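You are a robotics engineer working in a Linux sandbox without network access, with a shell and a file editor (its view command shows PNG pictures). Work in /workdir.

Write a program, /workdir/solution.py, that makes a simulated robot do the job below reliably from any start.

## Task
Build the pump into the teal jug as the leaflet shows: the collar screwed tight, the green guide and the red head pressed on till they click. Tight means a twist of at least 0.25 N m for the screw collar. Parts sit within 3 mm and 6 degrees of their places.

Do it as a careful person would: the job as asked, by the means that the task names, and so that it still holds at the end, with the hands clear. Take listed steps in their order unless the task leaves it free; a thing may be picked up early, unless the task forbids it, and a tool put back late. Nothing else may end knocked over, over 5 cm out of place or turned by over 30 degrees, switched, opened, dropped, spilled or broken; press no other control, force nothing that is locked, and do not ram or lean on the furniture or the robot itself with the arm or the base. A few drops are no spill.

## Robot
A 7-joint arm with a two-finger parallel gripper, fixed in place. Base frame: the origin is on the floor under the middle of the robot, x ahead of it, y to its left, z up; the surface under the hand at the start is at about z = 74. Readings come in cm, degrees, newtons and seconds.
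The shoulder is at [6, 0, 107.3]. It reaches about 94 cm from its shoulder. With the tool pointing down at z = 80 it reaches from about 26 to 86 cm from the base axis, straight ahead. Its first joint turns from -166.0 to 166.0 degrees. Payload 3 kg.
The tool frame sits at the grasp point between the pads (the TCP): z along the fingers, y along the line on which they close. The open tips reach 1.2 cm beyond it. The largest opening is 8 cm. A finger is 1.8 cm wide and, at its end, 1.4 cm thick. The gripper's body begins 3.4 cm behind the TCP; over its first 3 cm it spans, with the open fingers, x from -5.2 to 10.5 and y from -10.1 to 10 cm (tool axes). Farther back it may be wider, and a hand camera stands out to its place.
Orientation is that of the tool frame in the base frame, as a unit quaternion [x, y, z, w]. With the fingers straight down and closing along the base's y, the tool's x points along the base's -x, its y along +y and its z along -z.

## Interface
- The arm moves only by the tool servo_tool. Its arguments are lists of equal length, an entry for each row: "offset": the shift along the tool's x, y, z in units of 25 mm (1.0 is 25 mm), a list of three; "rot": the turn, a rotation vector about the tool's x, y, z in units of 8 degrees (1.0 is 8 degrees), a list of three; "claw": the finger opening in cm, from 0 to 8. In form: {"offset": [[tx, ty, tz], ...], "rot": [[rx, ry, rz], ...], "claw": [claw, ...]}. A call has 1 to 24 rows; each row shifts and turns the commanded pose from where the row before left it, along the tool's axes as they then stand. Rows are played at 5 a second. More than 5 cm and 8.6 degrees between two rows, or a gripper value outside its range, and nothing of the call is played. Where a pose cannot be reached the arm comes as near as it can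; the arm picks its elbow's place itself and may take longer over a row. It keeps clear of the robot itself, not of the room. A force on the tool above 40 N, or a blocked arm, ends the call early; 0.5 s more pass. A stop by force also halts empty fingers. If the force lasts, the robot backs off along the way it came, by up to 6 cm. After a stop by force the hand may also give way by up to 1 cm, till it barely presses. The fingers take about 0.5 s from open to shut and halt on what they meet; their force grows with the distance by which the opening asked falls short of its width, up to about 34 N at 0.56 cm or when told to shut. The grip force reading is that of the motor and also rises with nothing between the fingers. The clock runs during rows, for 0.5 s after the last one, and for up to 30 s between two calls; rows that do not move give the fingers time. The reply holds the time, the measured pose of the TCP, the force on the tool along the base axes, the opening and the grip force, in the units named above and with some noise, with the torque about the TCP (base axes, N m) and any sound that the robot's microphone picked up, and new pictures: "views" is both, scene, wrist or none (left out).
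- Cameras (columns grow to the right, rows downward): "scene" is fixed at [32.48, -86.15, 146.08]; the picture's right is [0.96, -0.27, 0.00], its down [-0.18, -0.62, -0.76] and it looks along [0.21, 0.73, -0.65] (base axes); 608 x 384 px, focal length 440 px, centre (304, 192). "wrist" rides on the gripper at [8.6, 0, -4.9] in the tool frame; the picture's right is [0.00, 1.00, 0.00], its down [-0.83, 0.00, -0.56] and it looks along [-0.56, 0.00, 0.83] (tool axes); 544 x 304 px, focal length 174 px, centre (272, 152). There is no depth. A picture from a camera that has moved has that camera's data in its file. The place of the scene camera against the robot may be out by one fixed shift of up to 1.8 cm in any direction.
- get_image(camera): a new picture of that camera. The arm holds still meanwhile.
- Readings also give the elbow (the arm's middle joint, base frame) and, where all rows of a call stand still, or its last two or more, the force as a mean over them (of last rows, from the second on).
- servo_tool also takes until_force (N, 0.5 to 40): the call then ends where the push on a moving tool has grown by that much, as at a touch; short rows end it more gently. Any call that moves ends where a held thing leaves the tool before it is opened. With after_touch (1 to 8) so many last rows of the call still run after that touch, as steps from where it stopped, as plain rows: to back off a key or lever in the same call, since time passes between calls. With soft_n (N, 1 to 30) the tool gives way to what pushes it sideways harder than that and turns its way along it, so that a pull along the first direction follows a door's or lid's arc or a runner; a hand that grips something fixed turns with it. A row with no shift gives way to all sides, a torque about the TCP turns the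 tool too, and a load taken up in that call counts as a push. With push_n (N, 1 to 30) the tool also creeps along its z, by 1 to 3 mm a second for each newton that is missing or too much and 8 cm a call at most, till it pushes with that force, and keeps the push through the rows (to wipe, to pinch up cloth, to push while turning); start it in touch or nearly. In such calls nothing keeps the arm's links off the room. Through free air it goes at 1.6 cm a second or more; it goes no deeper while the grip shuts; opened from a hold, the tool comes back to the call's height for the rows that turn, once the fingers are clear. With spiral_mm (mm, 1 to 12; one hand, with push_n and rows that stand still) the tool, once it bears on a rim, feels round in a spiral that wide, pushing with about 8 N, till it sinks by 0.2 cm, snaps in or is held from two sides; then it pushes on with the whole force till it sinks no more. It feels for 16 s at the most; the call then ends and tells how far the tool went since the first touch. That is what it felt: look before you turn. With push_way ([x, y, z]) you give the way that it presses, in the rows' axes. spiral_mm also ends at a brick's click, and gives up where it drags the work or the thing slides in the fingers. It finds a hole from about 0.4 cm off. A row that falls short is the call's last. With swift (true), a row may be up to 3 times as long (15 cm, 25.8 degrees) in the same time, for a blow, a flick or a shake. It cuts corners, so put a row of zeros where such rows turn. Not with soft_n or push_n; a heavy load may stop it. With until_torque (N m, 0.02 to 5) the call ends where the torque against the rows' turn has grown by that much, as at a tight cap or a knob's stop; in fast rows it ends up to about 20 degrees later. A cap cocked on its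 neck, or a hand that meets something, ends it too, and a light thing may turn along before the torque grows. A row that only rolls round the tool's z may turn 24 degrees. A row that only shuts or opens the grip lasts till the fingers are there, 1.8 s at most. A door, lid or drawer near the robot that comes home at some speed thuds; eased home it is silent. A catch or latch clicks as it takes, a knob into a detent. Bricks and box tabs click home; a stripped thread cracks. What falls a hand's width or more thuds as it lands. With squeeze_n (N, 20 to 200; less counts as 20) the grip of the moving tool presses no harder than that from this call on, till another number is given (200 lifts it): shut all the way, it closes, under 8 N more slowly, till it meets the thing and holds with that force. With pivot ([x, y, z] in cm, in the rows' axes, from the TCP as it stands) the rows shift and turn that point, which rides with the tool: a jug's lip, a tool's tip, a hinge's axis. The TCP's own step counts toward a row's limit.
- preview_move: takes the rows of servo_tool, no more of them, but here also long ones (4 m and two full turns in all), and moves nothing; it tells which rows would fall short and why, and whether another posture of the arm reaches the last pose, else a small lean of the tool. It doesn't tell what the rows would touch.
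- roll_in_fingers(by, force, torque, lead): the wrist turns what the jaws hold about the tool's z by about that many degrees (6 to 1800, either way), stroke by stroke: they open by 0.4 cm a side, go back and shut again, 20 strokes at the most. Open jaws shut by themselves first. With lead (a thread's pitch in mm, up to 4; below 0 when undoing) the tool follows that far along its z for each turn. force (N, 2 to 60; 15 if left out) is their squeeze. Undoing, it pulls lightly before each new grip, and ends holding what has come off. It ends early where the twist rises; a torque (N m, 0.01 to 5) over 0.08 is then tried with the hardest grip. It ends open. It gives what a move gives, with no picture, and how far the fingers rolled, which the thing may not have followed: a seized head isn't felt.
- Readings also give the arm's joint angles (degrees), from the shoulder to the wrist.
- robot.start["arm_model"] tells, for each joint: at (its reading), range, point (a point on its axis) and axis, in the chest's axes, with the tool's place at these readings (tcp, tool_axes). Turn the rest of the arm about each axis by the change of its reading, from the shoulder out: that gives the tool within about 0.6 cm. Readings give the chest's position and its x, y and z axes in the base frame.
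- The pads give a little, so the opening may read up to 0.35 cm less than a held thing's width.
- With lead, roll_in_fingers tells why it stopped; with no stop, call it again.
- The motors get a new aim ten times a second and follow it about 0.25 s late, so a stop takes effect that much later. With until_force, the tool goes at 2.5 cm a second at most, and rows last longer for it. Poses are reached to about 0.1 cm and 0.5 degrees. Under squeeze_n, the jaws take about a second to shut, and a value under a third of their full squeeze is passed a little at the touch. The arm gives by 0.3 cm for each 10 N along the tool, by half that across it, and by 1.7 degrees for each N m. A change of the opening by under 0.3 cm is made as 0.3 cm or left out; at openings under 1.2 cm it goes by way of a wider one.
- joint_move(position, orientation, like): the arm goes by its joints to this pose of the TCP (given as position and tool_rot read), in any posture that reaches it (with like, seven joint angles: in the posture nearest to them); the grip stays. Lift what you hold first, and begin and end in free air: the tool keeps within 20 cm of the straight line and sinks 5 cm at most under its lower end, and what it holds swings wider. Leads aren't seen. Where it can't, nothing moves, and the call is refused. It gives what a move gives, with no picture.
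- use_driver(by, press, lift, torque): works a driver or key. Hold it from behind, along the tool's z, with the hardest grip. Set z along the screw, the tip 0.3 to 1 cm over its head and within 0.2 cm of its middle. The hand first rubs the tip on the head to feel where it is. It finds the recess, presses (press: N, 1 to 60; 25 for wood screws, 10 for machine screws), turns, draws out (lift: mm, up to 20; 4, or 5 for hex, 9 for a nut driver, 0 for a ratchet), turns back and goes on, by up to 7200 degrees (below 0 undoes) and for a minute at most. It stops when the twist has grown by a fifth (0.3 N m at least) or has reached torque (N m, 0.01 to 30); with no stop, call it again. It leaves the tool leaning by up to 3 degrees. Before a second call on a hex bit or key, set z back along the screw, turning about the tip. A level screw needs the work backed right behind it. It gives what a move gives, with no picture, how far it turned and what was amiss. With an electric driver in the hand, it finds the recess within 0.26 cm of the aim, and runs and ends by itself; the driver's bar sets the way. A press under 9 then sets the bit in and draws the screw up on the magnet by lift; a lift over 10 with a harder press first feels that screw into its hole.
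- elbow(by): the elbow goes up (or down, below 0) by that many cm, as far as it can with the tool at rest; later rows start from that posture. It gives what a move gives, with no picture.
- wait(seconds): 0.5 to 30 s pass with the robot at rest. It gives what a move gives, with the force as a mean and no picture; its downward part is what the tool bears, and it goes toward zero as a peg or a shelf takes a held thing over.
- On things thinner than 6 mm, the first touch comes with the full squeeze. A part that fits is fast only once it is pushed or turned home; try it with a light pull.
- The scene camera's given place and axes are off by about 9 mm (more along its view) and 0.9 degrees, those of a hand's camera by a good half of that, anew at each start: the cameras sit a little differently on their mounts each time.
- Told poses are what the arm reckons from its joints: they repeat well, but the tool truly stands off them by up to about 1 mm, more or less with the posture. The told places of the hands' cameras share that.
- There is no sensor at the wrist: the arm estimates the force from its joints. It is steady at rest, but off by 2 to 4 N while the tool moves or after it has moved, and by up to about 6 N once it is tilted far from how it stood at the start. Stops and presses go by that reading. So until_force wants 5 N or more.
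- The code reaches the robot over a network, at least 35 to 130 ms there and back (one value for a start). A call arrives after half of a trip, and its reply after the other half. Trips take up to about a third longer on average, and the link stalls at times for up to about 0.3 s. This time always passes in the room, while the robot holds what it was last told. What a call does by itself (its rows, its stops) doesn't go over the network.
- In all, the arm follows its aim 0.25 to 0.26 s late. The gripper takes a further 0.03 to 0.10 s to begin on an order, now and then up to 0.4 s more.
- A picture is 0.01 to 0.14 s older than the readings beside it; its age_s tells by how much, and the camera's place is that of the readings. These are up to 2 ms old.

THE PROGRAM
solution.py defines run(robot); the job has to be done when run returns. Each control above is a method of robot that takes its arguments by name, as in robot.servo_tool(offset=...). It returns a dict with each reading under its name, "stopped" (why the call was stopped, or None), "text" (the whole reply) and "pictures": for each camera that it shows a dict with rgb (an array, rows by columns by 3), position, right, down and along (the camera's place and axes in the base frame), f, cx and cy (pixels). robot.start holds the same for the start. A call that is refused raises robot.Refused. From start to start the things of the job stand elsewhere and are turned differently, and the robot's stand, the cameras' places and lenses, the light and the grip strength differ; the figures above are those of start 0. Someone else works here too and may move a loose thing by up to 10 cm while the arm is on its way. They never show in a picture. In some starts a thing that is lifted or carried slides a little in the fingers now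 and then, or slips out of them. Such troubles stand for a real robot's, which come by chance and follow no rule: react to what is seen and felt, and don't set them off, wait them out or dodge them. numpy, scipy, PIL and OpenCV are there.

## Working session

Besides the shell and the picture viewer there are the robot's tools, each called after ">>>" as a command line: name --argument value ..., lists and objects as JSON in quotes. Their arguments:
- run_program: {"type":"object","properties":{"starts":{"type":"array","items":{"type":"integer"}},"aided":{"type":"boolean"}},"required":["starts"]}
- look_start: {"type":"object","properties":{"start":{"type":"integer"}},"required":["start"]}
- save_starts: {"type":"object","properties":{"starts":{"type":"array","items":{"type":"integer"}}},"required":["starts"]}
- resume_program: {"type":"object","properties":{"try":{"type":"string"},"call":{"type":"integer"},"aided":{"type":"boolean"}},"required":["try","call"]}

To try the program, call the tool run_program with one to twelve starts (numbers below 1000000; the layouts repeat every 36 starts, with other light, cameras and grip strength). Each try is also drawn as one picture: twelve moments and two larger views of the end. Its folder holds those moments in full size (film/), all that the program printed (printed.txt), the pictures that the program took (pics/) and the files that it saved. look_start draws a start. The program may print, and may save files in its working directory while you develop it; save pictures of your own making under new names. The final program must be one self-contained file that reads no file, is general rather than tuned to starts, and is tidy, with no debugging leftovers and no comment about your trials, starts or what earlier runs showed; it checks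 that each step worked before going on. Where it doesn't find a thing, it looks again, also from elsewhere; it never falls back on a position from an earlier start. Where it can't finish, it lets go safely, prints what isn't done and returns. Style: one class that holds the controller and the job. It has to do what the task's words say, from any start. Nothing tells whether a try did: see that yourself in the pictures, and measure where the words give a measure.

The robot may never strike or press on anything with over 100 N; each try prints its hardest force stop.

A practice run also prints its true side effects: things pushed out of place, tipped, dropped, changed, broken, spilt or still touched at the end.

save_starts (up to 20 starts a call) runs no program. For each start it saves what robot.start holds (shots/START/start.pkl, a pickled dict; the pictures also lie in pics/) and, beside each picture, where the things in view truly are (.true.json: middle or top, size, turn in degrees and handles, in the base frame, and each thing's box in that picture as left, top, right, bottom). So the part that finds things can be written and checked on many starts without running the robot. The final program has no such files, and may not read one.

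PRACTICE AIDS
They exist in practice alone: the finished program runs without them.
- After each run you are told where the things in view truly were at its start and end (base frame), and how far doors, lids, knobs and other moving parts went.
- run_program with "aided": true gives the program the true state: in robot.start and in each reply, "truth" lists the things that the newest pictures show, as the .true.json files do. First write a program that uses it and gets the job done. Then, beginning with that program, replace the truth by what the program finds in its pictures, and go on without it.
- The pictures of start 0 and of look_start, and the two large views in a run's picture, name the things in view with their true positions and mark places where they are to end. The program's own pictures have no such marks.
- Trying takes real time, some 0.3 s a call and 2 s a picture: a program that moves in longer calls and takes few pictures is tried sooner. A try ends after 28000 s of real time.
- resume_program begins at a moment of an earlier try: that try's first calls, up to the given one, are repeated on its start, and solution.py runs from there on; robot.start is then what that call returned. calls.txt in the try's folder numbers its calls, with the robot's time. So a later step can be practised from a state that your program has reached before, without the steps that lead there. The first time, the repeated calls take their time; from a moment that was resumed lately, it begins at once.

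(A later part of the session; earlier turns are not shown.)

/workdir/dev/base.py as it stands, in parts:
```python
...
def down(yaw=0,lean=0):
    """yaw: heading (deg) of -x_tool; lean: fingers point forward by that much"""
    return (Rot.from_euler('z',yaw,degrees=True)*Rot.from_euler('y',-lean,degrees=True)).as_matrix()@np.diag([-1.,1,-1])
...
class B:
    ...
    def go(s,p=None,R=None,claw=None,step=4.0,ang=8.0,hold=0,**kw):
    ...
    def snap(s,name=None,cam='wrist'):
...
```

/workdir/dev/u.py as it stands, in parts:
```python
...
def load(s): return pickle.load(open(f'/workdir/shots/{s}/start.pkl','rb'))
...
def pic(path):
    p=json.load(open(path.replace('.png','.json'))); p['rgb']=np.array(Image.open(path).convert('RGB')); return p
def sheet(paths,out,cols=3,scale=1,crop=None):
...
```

```bash
cd /workdir/dev; cat > geo.py <<'E'
"""dev: joint fit of hand-eye and shapes"""
import numpy as np, cv2, json
from scipy.spatial.transform import Rotation as Rot
from scipy.optimize import least_squares
from scipy.ndimage import map_coordinates, gaussian_filter
from u import *
def inside(prof,r,z):
    c=np.zeros(r.shape,bool); n=len(prof)
    for i in range(n):
        (r0,z0),(r1,z1)=prof[i],prof[(i+1)%n]
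        if z0==z1: continue
        c^=((z0>z)!=(z1>z))&(r<r0+(z-z0)*(r1-r0)/(z1-z0))
    return c
def samples(prof,C,n=60,crease=True):
    """(seg,t,phi,kind) kind 0 ring silhouette,1 limb,2 crease"""
    prof=np.asarray(prof,float); m=len(prof); d=np.roll(prof,-1,0)-prof; L=np.linalg.norm(d,axis=1); N=np.stack([d[:,1],-d[:,0]],1)/L[:,None]
    out=[]; ph=np.linspace(0,2*np.pi,n,endpoint=False); ce=C[0]*np.cos(ph)+C[1]*np.sin(ph)
    for i,(r,z) in enumerate(prof):
        a,b=N[i-1],N[i]
        if r>0 and a[0]*b[1]-a[1]*b[0]>0:
            fa=a[0]*(ce-r)+a[1]*(C[2]-z)>0; fb=b[0]*(ce-r)+b[1]*(C[2]-z)>0
            nn=(a+b)/np.linalg.norm(a+b)
            for p in ph[fa!=fb]: out.append((i,0,p,0,*nn))
            if crease and a@b<0.3:
                for p in ph[fa&fb]: out.append((i,0,p,2,*nn))
        if b[0]>0.2:
            for t in (np.arange(max(1,int(L[i]/0.15)))+.5)/max(1,int(L[i]/0.15)):
                rr,zz=prof[i]+t*d[i]; c=(rr-b[1]*(C[2]-zz)/b[0])/np.hypot(C[0],C[1])
                if abs(c)<1:
                    for sg in(1,-1): out.append((i,t,np.arctan2(C[1],C[0])+sg*np.arccos(c),1,*b))
    S=np.array(out); X,T=points(prof,S)
    Nn=np.stack([S[:,4]*np.cos(S[:,2]),S[:,4]*np.sin(S[:,2]),S[:,5]],1)
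    V=C-X; V/=np.linalg.norm(V,axis=1)[:,None]
    Q=(X+0.02*Nn)[:,None]+V[:,None]*np.arange(0.05,8,0.08)[None,:,None]
    hid=inside(prof,np.hypot(Q[...,0],Q[...,1]),Q[...,2]).any(1)
    return S[~hid]
def points(prof,S):
    prof=np.asarray(prof,float); i=S[:,0].astype(int); d=(np.roll(prof,-1,0)-prof)[i]; rz=prof[i]+S[:,1:2]*d; c,s=np.cos(S[:,2]),np.sin(S[:,2])
    X=np.stack([rz[:,0]*c,rz[:,0]*s,rz[:,1]],1)
    T=np.where((S[:,3]==1)[:,None],np.stack([d[:,0]*c,d[:,0]*s,d[:,1]],1),np.stack([-s,c,0*s],1))
    return X,T/np.linalg.norm(T,axis=1)[:,None]
def cam(p,h):
    R=np.stack([p['right'],p['down'],p['along']],1); 
    return np.array(p['position'])+R@h[:3], R@Rot.from_rotvec(h[3:6],degrees=True).as_matrix()
def pr(p,h,X):
    c,R=cam(p,h); q=(X-c)@R; xy=q[:,:2]/q[:,2:]
    if len(h)>6: xy=xy*(1+h[6]+h[7]*(xy**2).sum(1,keepdims=True))
    return xy*p['f']+[p['cx']-.5,p['cy']-.5]
def search(img,uv,nrm,w):
    t=np.arange(-w-1,w+1.01,0.25); tg=np.stack([-nrm[:,1],nrm[:,0]],1)
    P=uv[:,None]+nrm[:,None]*t[None,:,None]
    pf=0
    for k in(-1,0,1):
        Q=P+k*tg[:,None]; pf=pf+np.stack([map_coordinates(img[...,c],[Q[...,1],Q[...,0]],order=1,mode='nearest') for c in range(3)],-1)/3
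    g=np.linalg.norm(pf[:,4:]-pf[:,:-4],axis=2); tt=t[2:-2]
    k=np.argmax((g*np.exp(-.5*(tt/w)**2*.7))[:,2:-2],1)+2
    idx=np.clip(k[:,None]+np.arange(-4,5),0,len(tt)-1); gg=np.take_along_axis(g,idx,1); ww=np.maximum(gg-0.5*gg.max(1,keepdims=True),0)+1e-9
    return (ww*tt[idx]).sum(1)/ww.sum(1), gg.max(1)
def draw(p,uvs,k=4,pad=12):
    a=np.concatenate(uvs); x0,y0=np.maximum(a.min(0)-pad,0).astype(int); x1,y1=(a.max(0)+pad).astype(int)
    im=(255*(p['rgb'][y0:y1,x0:x1]/255.)**.7).astype('uint8'); k=min(440/im.shape[1],440/im.shape[0])
    im=cv2.resize(im,None,fx=k,fy=k,interpolation=cv2.INTER_CUBIC)
    for uv,col in zip(uvs,((255,0,255),(0,255,0),(0,255,255))):
        for u,v in uv: cv2.circle(im,(int((u-x0+.5)*k),int((v-y0+.5)*k)),1,col,-1)
    return im[::-1,::-1].copy()
E
cat > g1.py <<'E'
from geo import *
import sys
d='../runs/005_start10/'
G=dict(ring_R=1.05,ring_r=.62,ring_h=1.2,col_R=2.35,col_r=1.3,col_h=2.0,seal_R=1.85,seal_r=1.35,seal_s=1.55,seal_h=1.5,seal_f=1.2,pis_R=1.0,pis_r=.55,pis_h=7,pis_f=.8,neck_R=1.85,neck_r=1.6,neck_h=13.4,gd_R=1.6,gd_r=.6,gd_h=1.7,
 b_tube=.42,b_z1=5.2,b_z2=6.2,b_R=1.27,b_z3=11.4,b_z4=11.7,b_F=1.85,b_T=1.27,b_r=1.05,b_h=13.2,b_tilt=84.,b_yaw=0.,b_z=75.3)
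T={t['name']:t['centre'] for t in json.load(open('../shots/10/pics/000_wrist.true.json'))['things']}
for n,k in dict(ring='dose ring',col='screw collar',seal='neck seal',pis='pump piston',neck='teal quart jug',gd='stem guide',b='pump barrel').items(): G[n+'_x'],G[n+'_y']=T[k][:2]
def shape(n,g):
    v=lambda k:g[n+'_'+k]
    R=np.eye(3); t=np.array([v('x'),v('y'),74.])
    if n=='ring': P=[(v('r'),0),(v('R'),0),(v('R'),v('h')),(v('r'),v('h'))]
    if n=='col': P=[(2.0,0),(v('R'),0),(v('R'),v('h')),(v('r'),v('h')),(v('r'),v('h')-.3),(2.0,v('h')-.3)]
    if n=='seal': P=[(v('r'),0),(v('s'),0),(v('s'),v('f')),(v('R'),v('f')),(v('R'),v('h')),(v('r'),v('h'))]
    if n=='pis': P=[(0,0),(v('R'),0),(v('R'),v('f')),(v('r'),v('f')),(v('r'),v('h')),(0,v('h'))]
    if n=='neck': P=[(v('r'),8),(5,8),(5,11.5),(v('R'),11.5),(v('R'),v('h')),(v('r'),v('h'))]
    if n=='gd': P=[(v('r'),0),(1.05,0),(1.05,.8),(v('R'),.8),(v('R'),v('h')),(v('r'),v('h'))]
    if n=='b':
        P=[(0,0),(v('tube'),0),(v('tube'),v('z1')),(v('R'),v('z2')),(v('R'),v('z3')),(v('F'),v('z3')),(v('F'),v('z4')),(v('T'),v('z4')),(v('T'),v('h')),(v('r'),v('h')),(v('r'),7),(0,7)]
        R=Rot.from_euler('ZY',[v('yaw'),v('tilt')],degrees=True).as_matrix(); t=np.array([v('x'),v('y'),v('z')])-R[:,2]*6.6
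    return np.array(P),R,t
obs=[('ring',v) for v in 'ring_a ring_b head_a head_b jug_c'.split()]+[('col',v) for v in 'collar_a collar_b seal_a seal_b'.split()]+[('seal',v) for v in 'seal_a seal_b spring_a jug_a jug_c piston_a barrel_a'.split()]+[('pis',v) for v in 'barrel_a seal_a seal_b jug_c'.split()]+[('neck',v) for v in 'jug_a jug_b jug_c seal_a'.split()]+[('gd',v) for v in 'guide_a jug_b'.split()]+[('b',v) for v in 'barrel_a barrel_b piston_a seal_b'.split()]
P={v:pic(d+v+'.png') for _,v in obs}
I={v:p['rgb'].astype(float) for v,p in P.items()}
keys=list(G); g0=np.array([G[k] for k in keys])
sig=np.array([0.04 if k[-2:] in('_x','_y') else 1 if k in('b_tilt','b_yaw') else .03 if k.endswith('_h') else .3 for k in keys])
# coarse hand-eye from hand-picked centres
hp=[('ring_a',(55.7,-15,75.2),(313,95)),('ring_b',(55.7,-15,75.2),(304,263)),('head_b',(55.7,-15,75.2),(436,158)),('collar_a',(44.3,7.7,76),(312,113)),('spring_a',(57,26.3,75.5),(447,204)),('jug_a',(61.8,10,87.4),(312,115)),('guide_a',(73,7.9,75.7),(312,263)),('jug_c',(55.7,-15,75.2),(614,230)),('seal_a',(57,26.3,75.5),(314,305))]
f=lambda h:np.concatenate([pr(P[v],h,np.array([X]))[0]-(np.array([543.5,303.5])-np.array(uv)/1.2) for v,X,uv in hp])
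r=least_squares(f,np.zeros(6)); print(r.x,np.abs(r.fun).max())
x=np.concatenate([r.x,[0,0],g0])
for it,w in enumerate((5,4,3,3,2,2,1.5,1.5)):
    g=dict(zip(keys,x[8:])); h=x[:8]; M=[]; ims=[]
    for n,v in obs:
        prof,R,t=shape(n,g); c,_=cam(P[v],h); S=samples(prof,(c-t)@R)
        if n=='neck': S=S[(S[:,0]>=4)&(S[:,3]!=1)]
        X,Tn=points(prof,S); uv=pr(P[v],h,X@R.T+t); tg=pr(P[v],h,(X+.01*Tn)@R.T+t)-uv; tg/=np.linalg.norm(tg,axis=1)[:,None]; nr=np.stack([tg[:,1],-tg[:,0]],1)
        ok=(uv[:,0]>4)&(uv[:,0]<540)&(uv[:,1]>4)&(uv[:,1]<300); S,uv,nr=S[ok],uv[ok],nr[ok]
        dd,gs=search(I[v],uv,nr,w); ok=gs>9
        M.append((n,v,S[ok],(uv+dd[:,None]*nr)[ok],nr[ok])); ims.append(draw(P[v],[uv,M[-1][3]]))
    def f(x):
        g=dict(zip(keys,x[8:])); o=[]
        for n,v,S,e,nr in M:
            prof,R,t=shape(n,g); X,_=points(prof,S); o.append(((pr(P[v],x[:8],X@R.T+t)-e)*nr).sum(1))
        return np.concatenate(o+[(x[8:]-g0)/sig*.3,x[6:8]*(1000 if it<3 or len(sys.argv)<2 else 1)])
    r=least_squares(f,x,loss='cauchy',f_scale=w/5); x=r.x; print(it,np.median(np.abs(r.fun)),np.round(x[:8],3))
print({k:round(float(v),3) for k,v in zip(keys,x[8:])})
sheet([cv2.resize(m,None,fx=.7,fy=.7,interpolation=cv2.INTER_AREA) for m in ims],'m.png',cols=6)
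E
time python3 g1.py 1; python3 g1.py
```

```text
[-0.43607557 -0.03159348  0.29022    -0.19792463 -1.22990438  0.19659812] 2.7744708871864674
0 0.4919035910133514 [-0.646  0.045  0.351  0.23  -0.322  0.086 -0.002 -0.002]
1 0.3375607717944587 [-0.684  0.061  0.299  0.239 -0.185  0.106  0.001 -0.002]
2 0.2923082310734488 [-0.683  0.058  0.279  0.228 -0.21   0.096  0.003 -0.002]
[-0.43607557 -0.03159348  0.29022    -0.19792463 -1.22990438  0.19659812] 2.7744708871864674
0 0.4919035910133514 [-0.646  0.045  0.351  0.23  -0.322  0.086 -0.002 -0.002]
1 0.3375607717944587 [-0.684  0.061  0.299  0.239 -0.185  0.106  0.001 -0.002]
2 0.2923082310734488 [-0.683  0.058  0.279  0.228 -0.21   0.096  0.003 -0.002]Traceback (most recent call last):
  File "/workdir/dev/g1.py", line 39, in <module>
    M.append((n,v,S[ok],(uv+dd[:,None]*nr)[ok],nr[ok])); ims.append(draw(P[v],[uv,M[-1][3]]))
                                                                    ~~~~^^^^^^^^^^^^^^^^^^^^
  File "/workdir/dev/geo.py", line 60, in draw
    a=np.concatenate(uvs); x0,y0=np.maximum(a.min(0)-pad,0).astype(int); x1,y1=(a.max(0)+pad).astype(int)
                                            ~~~~~^^^
    return umr_minimum(a, axis, None, out, keepdims, initial, where)
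ValueError: zero-size array to reduction operation minimum which has no identity

real	0m7.454s
user	0m10.715s
sys	0m0.291s
Traceback (most recent call last):
  File "/workdir/dev/g1.py", line 39, in <module>
    M.append((n,v,S[ok],(uv+dd[:,None]*nr)[ok],nr[ok])); ims.append(draw(P[v],[uv,M[-1][3]]))
                                                                    ~~~~^^^^^^^^^^^^^^^^^^^^
  File "/workdir/dev/geo.py", line 60, in draw
    a=np.concatenate(uvs); x0,y0=np.maximum(a.min(0)-pad,0).astype(int); x1,y1=(a.max(0)+pad).astype(int)
                                            ~~~~~^^^
ValueError: zero-size array to reduction operation minimum which has no identity
```

View /workdir/dev/m.png

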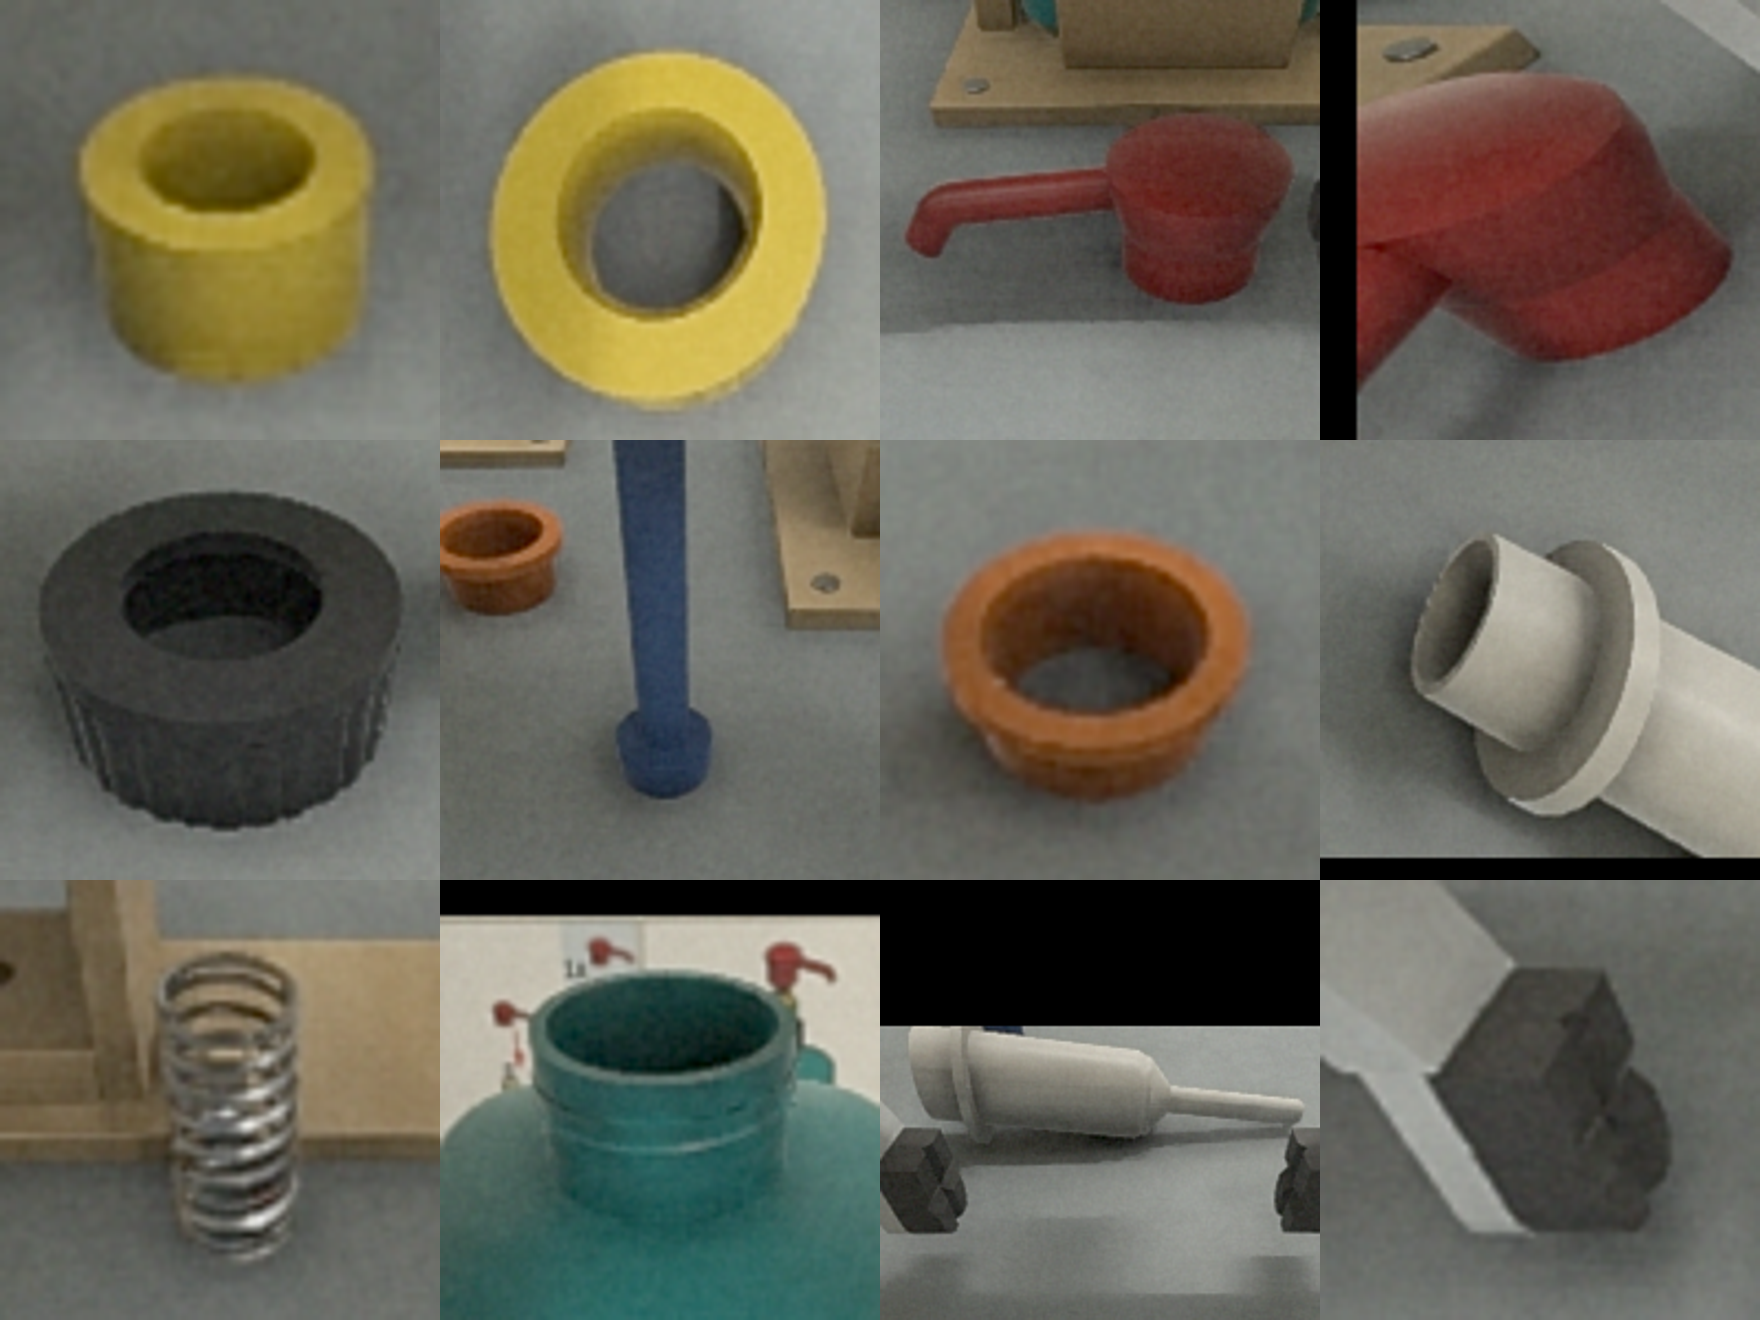

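```bash
cd /workdir/dev; sed -i 's/        M.append((n,v,S\[ok\]/        if len(uv)==0: print("empty",n,v,prof.round(2).tolist()); continue\n        M.append((n,v,S[ok]/' g1.py; export OMP_NUM_THREADS=1; python3 g1.py 1 | tail -5; python3 g1.py
```

```text
4 0.2768303052293614 [-0.682  0.049  0.296  0.183 -0.197  0.1    0.002 -0.002]
5 0.27109170376404673 [-0.683  0.049  0.295  0.181 -0.195  0.097  0.002 -0.002]
6 0.2546080897922087 [-0.68   0.05   0.291  0.188 -0.213  0.09   0.003 -0.002]
7 0.25157246347506346 [-0.683  0.051  0.286  0.192 -0.206  0.088  0.003 -0.002]
{'ring_R': 1.051, 'ring_r': 0.647, 'ring_h': 1.198, 'col_R': 2.335, 'col_r': 1.319, 'col_h': 1.975, 'seal_R': 1.86, 'seal_r': 1.378, 'seal_s': 1.473, 'seal_h': 1.418, 'seal_f': 1.416, 'pis_R': 0.989, 'pis_r': 0.503, 'pis_h': 6.836, 'pis_f': 0.916, 'neck_R': 1.719, 'neck_r': 1.718, 'neck_h': 13.313, 'gd_R': 1.594, 'gd_r': 0.528, 'gd_h': 1.589, 'b_tube': 0.407, 'b_z1': 4.876, 'b_z2': 5.917, 'b_R': 1.276, 'b_z3': 11.43, 'b_z4': 11.738, 'b_F': 1.867, 'b_T': 1.274, 'b_r': 1.26, 'b_h': 13.116, 'b_tilt': 83.857, 'b_yaw': 3.076, 'b_z': 75.264, 'ring_x': 55.845, 'ring_y': -15.155, 'col_x': 44.471, 'col_y': 7.63, 'seal_x': 57.123, 'seal_y': 26.192, 'pis_x': 49.707, 'pis_y': 21.417, 'neck_x': 62.031, 'neck_y': 9.949, 'gd_x': 73.099, 'gd_y': 7.711, 'b_x': 43.174, 'b_y': 31.252}
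[-0.43607557 -0.03159348  0.29022    -0.19792463 -1.22990438  0.19659812] 2.7744708871864674
0 0.4919034971520881 [-0.646  0.045  0.351  0.23  -0.322  0.086 -0.002 -0.002]
1 0.3375607794695862 [-0.684  0.061  0.299  0.239 -0.185  0.106  0.001 -0.002]
2 0.29230813248680826 [-0.683  0.058  0.279  0.228 -0.21   0.096  0.003 -0.002]
empty neck jug_a [[1.62, 8.0], [5.0, 8.0], [5.0, 11.5], [1.62, 11.5], [1.62, 13.34], [1.62, 13.34]]
empty neck jug_b [[1.62, 8.0], [5.0, 8.0], [5.0, 11.5], [1.62, 11.5], [1.62, 13.34], [1.62, 13.34]]
empty neck jug_c [[1.62, 8.0], [5.0, 8.0], [5.0, 11.5], [1.62, 11.5], [1.62, 13.34], [1.62, 13.34]]
empty neck seal_a [[1.62, 8.0], [5.0, 8.0], [5.0, 11.5], [1.62, 11.5], [1.62, 13.34], [1.62, 13.34]]
3 0.27957402720532554 [-0.682  0.052  0.296  0.201 -0.198  0.104  0.002 -0.002]
4 0.27650305813723186 [-0.681  0.049  0.299  0.183 -0.197  0.101  0.002 -0.002]
5 0.27056649791233445 [-0.683  0.048  0.297  0.181 -0.195  0.097  0.002 -0.002]
6 0.25447838847285487 [-0.679  0.049  0.294  0.188 -0.216  0.09   0.002 -0.002]
7 0.2520463581059812 [-0.682  0.05   0.288  0.192 -0.209  0.088  0.003 -0.002]
{'ring_R': 1.051, 'ring_r': 0.647, 'ring_h': 1.197, 'col_R': 2.334, 'col_r': 1.319, 'col_h': 1.975, 'seal_R': 1.86, 'seal_r': 1.378, 'seal_s': 1.474, 'seal_h': 1.418, 'seal_f': 1.415, 'pis_R': 0.989, 'pis_r': 0.503, 'pis_h': 6.835, 'pis_f': 0.916, 'neck_R': 1.719, 'neck_r': 1.719, 'neck_h': 13.313, 'gd_R': 1.594, 'gd_r': 0.529, 'gd_h': 1.588, 'b_tube': 0.407, 'b_z1': 4.878, 'b_z2': 5.914, 'b_R': 1.275, 'b_z3': 11.431, 'b_z4': 11.739, 'b_F': 1.866, 'b_T': 1.274, 'b_r': 1.26, 'b_h': 13.117, 'b_tilt': 83.861, 'b_yaw': 3.09, 'b_z': 75.263, 'ring_x': 55.845, 'ring_y': -15.155, 'col_x': 44.47, 'col_y': 7.631, 'seal_x': 57.123, 'seal_y': 26.192, 'pis_x': 49.707, 'pis_y':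 21.418, 'neck_x': 62.031, 'neck_y': 9.95, 'gd_x': 73.099, 'gd_y': 7.711, 'b_x': 43.174, 'b_y': 31.251}
```

```bash
cd /workdir/dev; python3 - <<'E'
s=open('geo.py').read()
s=s.replace("k=np.argmax((g*np.exp(-.5*(tt/w)**2*.7))[:,2:-2],1)+2","pk=np.zeros(g.shape,bool); pk[:,1:-1]=(g[:,1:-1]>=g[:,:-2])&(g[:,1:-1]>=g[:,2:])\n    k=np.argmax((pk*np.minimum(g,22)*np.exp(-.5*(tt/w)**2*3))[:,2:-2],1)+2")
open('geo.py','w').write(s)
s=open('g1.py').read()
s=s.replace("x=np.concatenate([r.x,[0,0],g0])","g0=g0+np.array([.15 if k.endswith('_x') else -.12 if k.endswith('_y') else 0 for k in keys]); sig=np.array([.2 if k[-2:] in('_x','_y') else a for k,a in zip(keys,sig)])\nx=np.concatenate([[-0.682,0.05,0.288,0.192,-0.209,0.088],[0,0],g0])")
s=s.replace("(5,4,3,3,2,2,1.5,1.5)","(3,3,2,2,2,1.5,1.5)").replace("b_z1=5.2,b_z2=6.2","b_z1=4.9,b_z2=5.9").replace("b_yaw=0.","b_yaw=3.").replace("ring_r=.62","ring_r=.65").replace("pis_r=.55","pis_r=.5").replace("pis_f=.8","pis_f=.9").replace("gd_r=.6","gd_r=.53").replace("seal_r=1.35","seal_r=1.38").replace('neck_R=1.85','neck_R=1.9').replace('neck_r=1.6','neck_r=1.63')
open('g1.py','w').write(s)
E
export OMP_NUM_THREADS=1; python3 g1.py
```

```text
[-0.43607557 -0.03159348  0.29022    -0.19792463 -1.22990438  0.19659812] 2.7744708871864674
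0 0.2735676676246216 [-0.669  0.045  0.315  0.18  -0.235  0.097  0.    -0.001]
1 0.27401157353618716 [-0.676  0.047  0.313  0.178 -0.205  0.108  0.    -0.002]
2 0.24842002048359804 [-0.676  0.044  0.313  0.179 -0.208  0.104  0.    -0.002]
3 0.24260233004696294 [-0.683  0.048  0.291  0.192 -0.202  0.093  0.002 -0.002]
4 0.24828158627391828 [-0.684  0.05   0.29   0.196 -0.197  0.095  0.002 -0.002]
5 0.23769033365031925 [-0.685  0.048  0.29   0.192 -0.191  0.093  0.002 -0.003]
6 0.23719064737300932 [-0.686  0.048  0.289  0.192 -0.192  0.098  0.003 -0.003]
{'ring_R': 1.052, 'ring_r': 0.648, 'ring_h': 1.195, 'col_R': 2.335, 'col_r': 1.33, 'col_h': 1.975, 'seal_R': 1.857, 'seal_r': 1.378, 'seal_s': 1.472, 'seal_h': 1.423, 'seal_f': 1.132, 'pis_R': 0.988, 'pis_r': 0.501, 'pis_h': 7.033, 'pis_f': 0.914, 'neck_R': 1.851, 'neck_r': 1.61, 'neck_h': 13.309, 'gd_R': 1.595, 'gd_r': 0.529, 'gd_h': 1.583, 'b_tube': 0.408, 'b_z1': 4.877, 'b_z2': 5.914, 'b_R': 1.276, 'b_z3': 11.431, 'b_z4': 11.739, 'b_F': 1.867, 'b_T': 1.274, 'b_r': 1.107, 'b_h': 13.113, 'b_tilt': 83.818, 'b_yaw': 3.028, 'b_z': 75.264, 'ring_x': 55.844, 'ring_y': -15.157, 'col_x': 44.467, 'col_y': 7.632, 'seal_x': 57.119, 'seal_y': 26.197, 'pis_x': 49.703, 'pis_y': 21.415, 'neck_x': 61.934, 'neck_y': 9.849, 'gd_x': 73.098, 'gd_y': 7.711, 'b_x': 43.175, 'b_y': 31.258}
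```

View /workdir/dev/m.png

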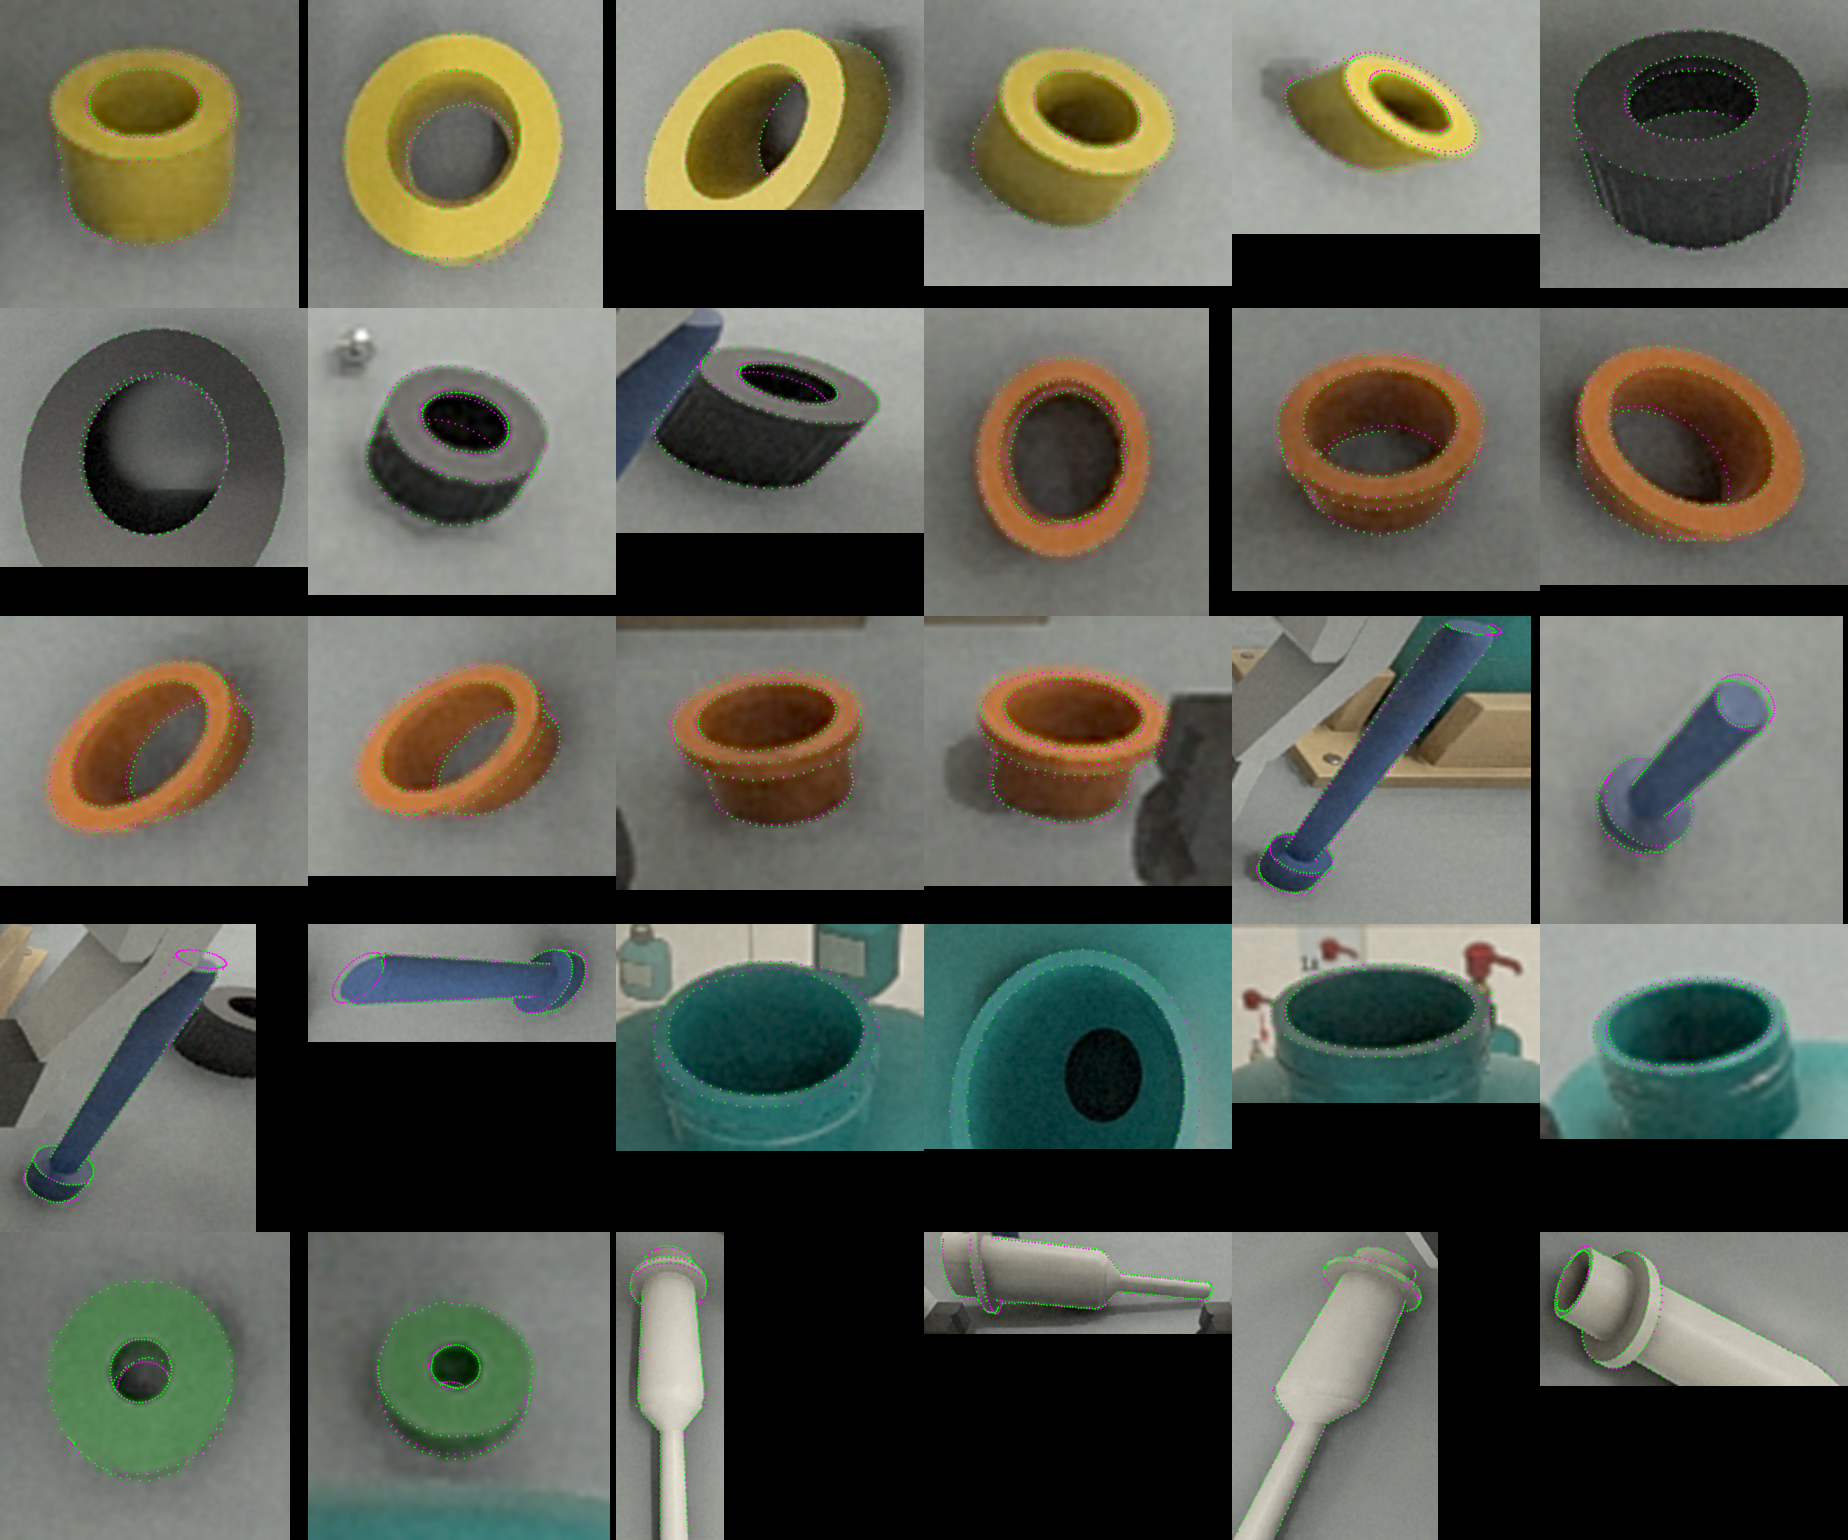

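```bash
cd /workdir/dev; cat > fx.py <<'E'
from geo import *
d='../runs/005_start10/'
h=np.array([-0.686,0.048,0.289,0.192,-0.192,0.098])
J=np.array([61.93,9.86,73.92])
def box(x0,x1,y0,y1,z0,z1,top=None):
    a0,a1,b0,b1=top or (x0,x1,y0,y1)
    B=[(x0,y0,z0),(x1,y0,z0),(x1,y1,z0),(x0,y1,z0)];T=[(a0,b0,z1),(a1,b0,z1),(a1,b1,z1),(a0,b1,z1)]
    return [(B[i],B[(i+1)%4]) for i in range(4)]+[(T[i],T[(i+1)%4]) for i in range(4)]+list(zip(B,T))
E=box(-7,7,-8.3,8.3,0,.6)+box(-5,5,-5,5,.6,9.8)+box(-6.2,-5.1,-3,3,.6,3.2)+box(-3,3,5.1,6.2,.6,3.2)+box(-3,3,-6.2,-5.1,.6,3.2)+box(5.1,6.2,-3,3,.6,3.2)+box(3.5,9,16.5,31,0,.6)+box(3.8,8.7,25.8,30.8,.6,9)
E+=[((18,-19,0),(18,23,0)),((18,-19,0),(30.7,-19,27)),((18,23,0),(30.7,23,27))]
out=[]
for v in 'seal_a jug_c guide_a stand_b spring_a stand_a'.split():
    p=pic(d+v+'.png'); im=cv2.resize((255*(p['rgb']/255.)**.7).astype('uint8'),None,fx=1.8,fy=1.8,interpolation=cv2.INTER_CUBIC)
    c,R=cam(p,h)
    for a,b in E:
        X=np.linspace(a,b,30)+J; ok=((X-c)@R)[:,2]>1
        uv=(pr(p,h,X[ok])+.5)*1.8
        if len(uv)>1: cv2.polylines(im,[np.clip(uv,-3000,3000).astype(np.int32)],False,(255,0,255),1)
    out.append(im[::-1,::-1].copy())
sheet(out,'m.png',cols=2)
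E
python3 fx.py; cd ..; cat > solution.py <<'E'
import sys, os, time
sys.path.insert(0,'/workdir/dev')
from base import *
def run(robot):
    b=B(robot); t0=time.time()
    S=robot.start['pictures']['scene']
    c=np.array(S['position'])+np.array(S['along'])*48
    print(c)
    b.go([45,0,112],down(0,0))
    # hand seen side-on, face-on and from the tips
    p=c-np.array([0,0,6]); hd=np.degrees(np.arctan2(S['along'][1],S['along'][0]))
    b.go(p,down(0,0)); 
    for n,(yaw,lean) in enumerate([(0,0),(hd+90,0),(45,0),(90,0),(hd+180,0),(180,0),(180,30)]):
        yaw=(yaw+180)%360-180 if yaw!=180 else 180
        o=b.go(p,down(yaw,lean)); print(yaw,o['joint angles']); b.snap(f'hand{n}','scene')
    print('real',time.time()-t0)
    # far reach
    for r,lean,z in((70,30,90),(80,30,90),(84,30,90),(84,30,80),(86,35,78),(87,40,77),(88,42,76),(89,44,76)):
        az=-35
        p=np.array([6+r*np.cos(np.radians(az)),r*np.sin(np.radians(az)),z])
        o=b.go(p,down(180+az,-lean)); print(r,lean,p,b.p-p,np.degrees(Rot.from_matrix(b.R.T@down(180+az,-lean)).magnitude()),o['joint angles']); 
        if np.linalg.norm(b.p-p)>.3: print(o['text'])
    o=robot.preview_move(offset=[[0,0,4]],rot=[[0,0,0]],claw=[8]); print(o)
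    o=robot.preview_move(offset=[[0,0,-4]],rot=[[0,0,0]],claw=[8]); print(o)
    b.go(b.p+[-10,5,15])
    print('real',time.time()-t0)
E
```

```text
(no output)
```

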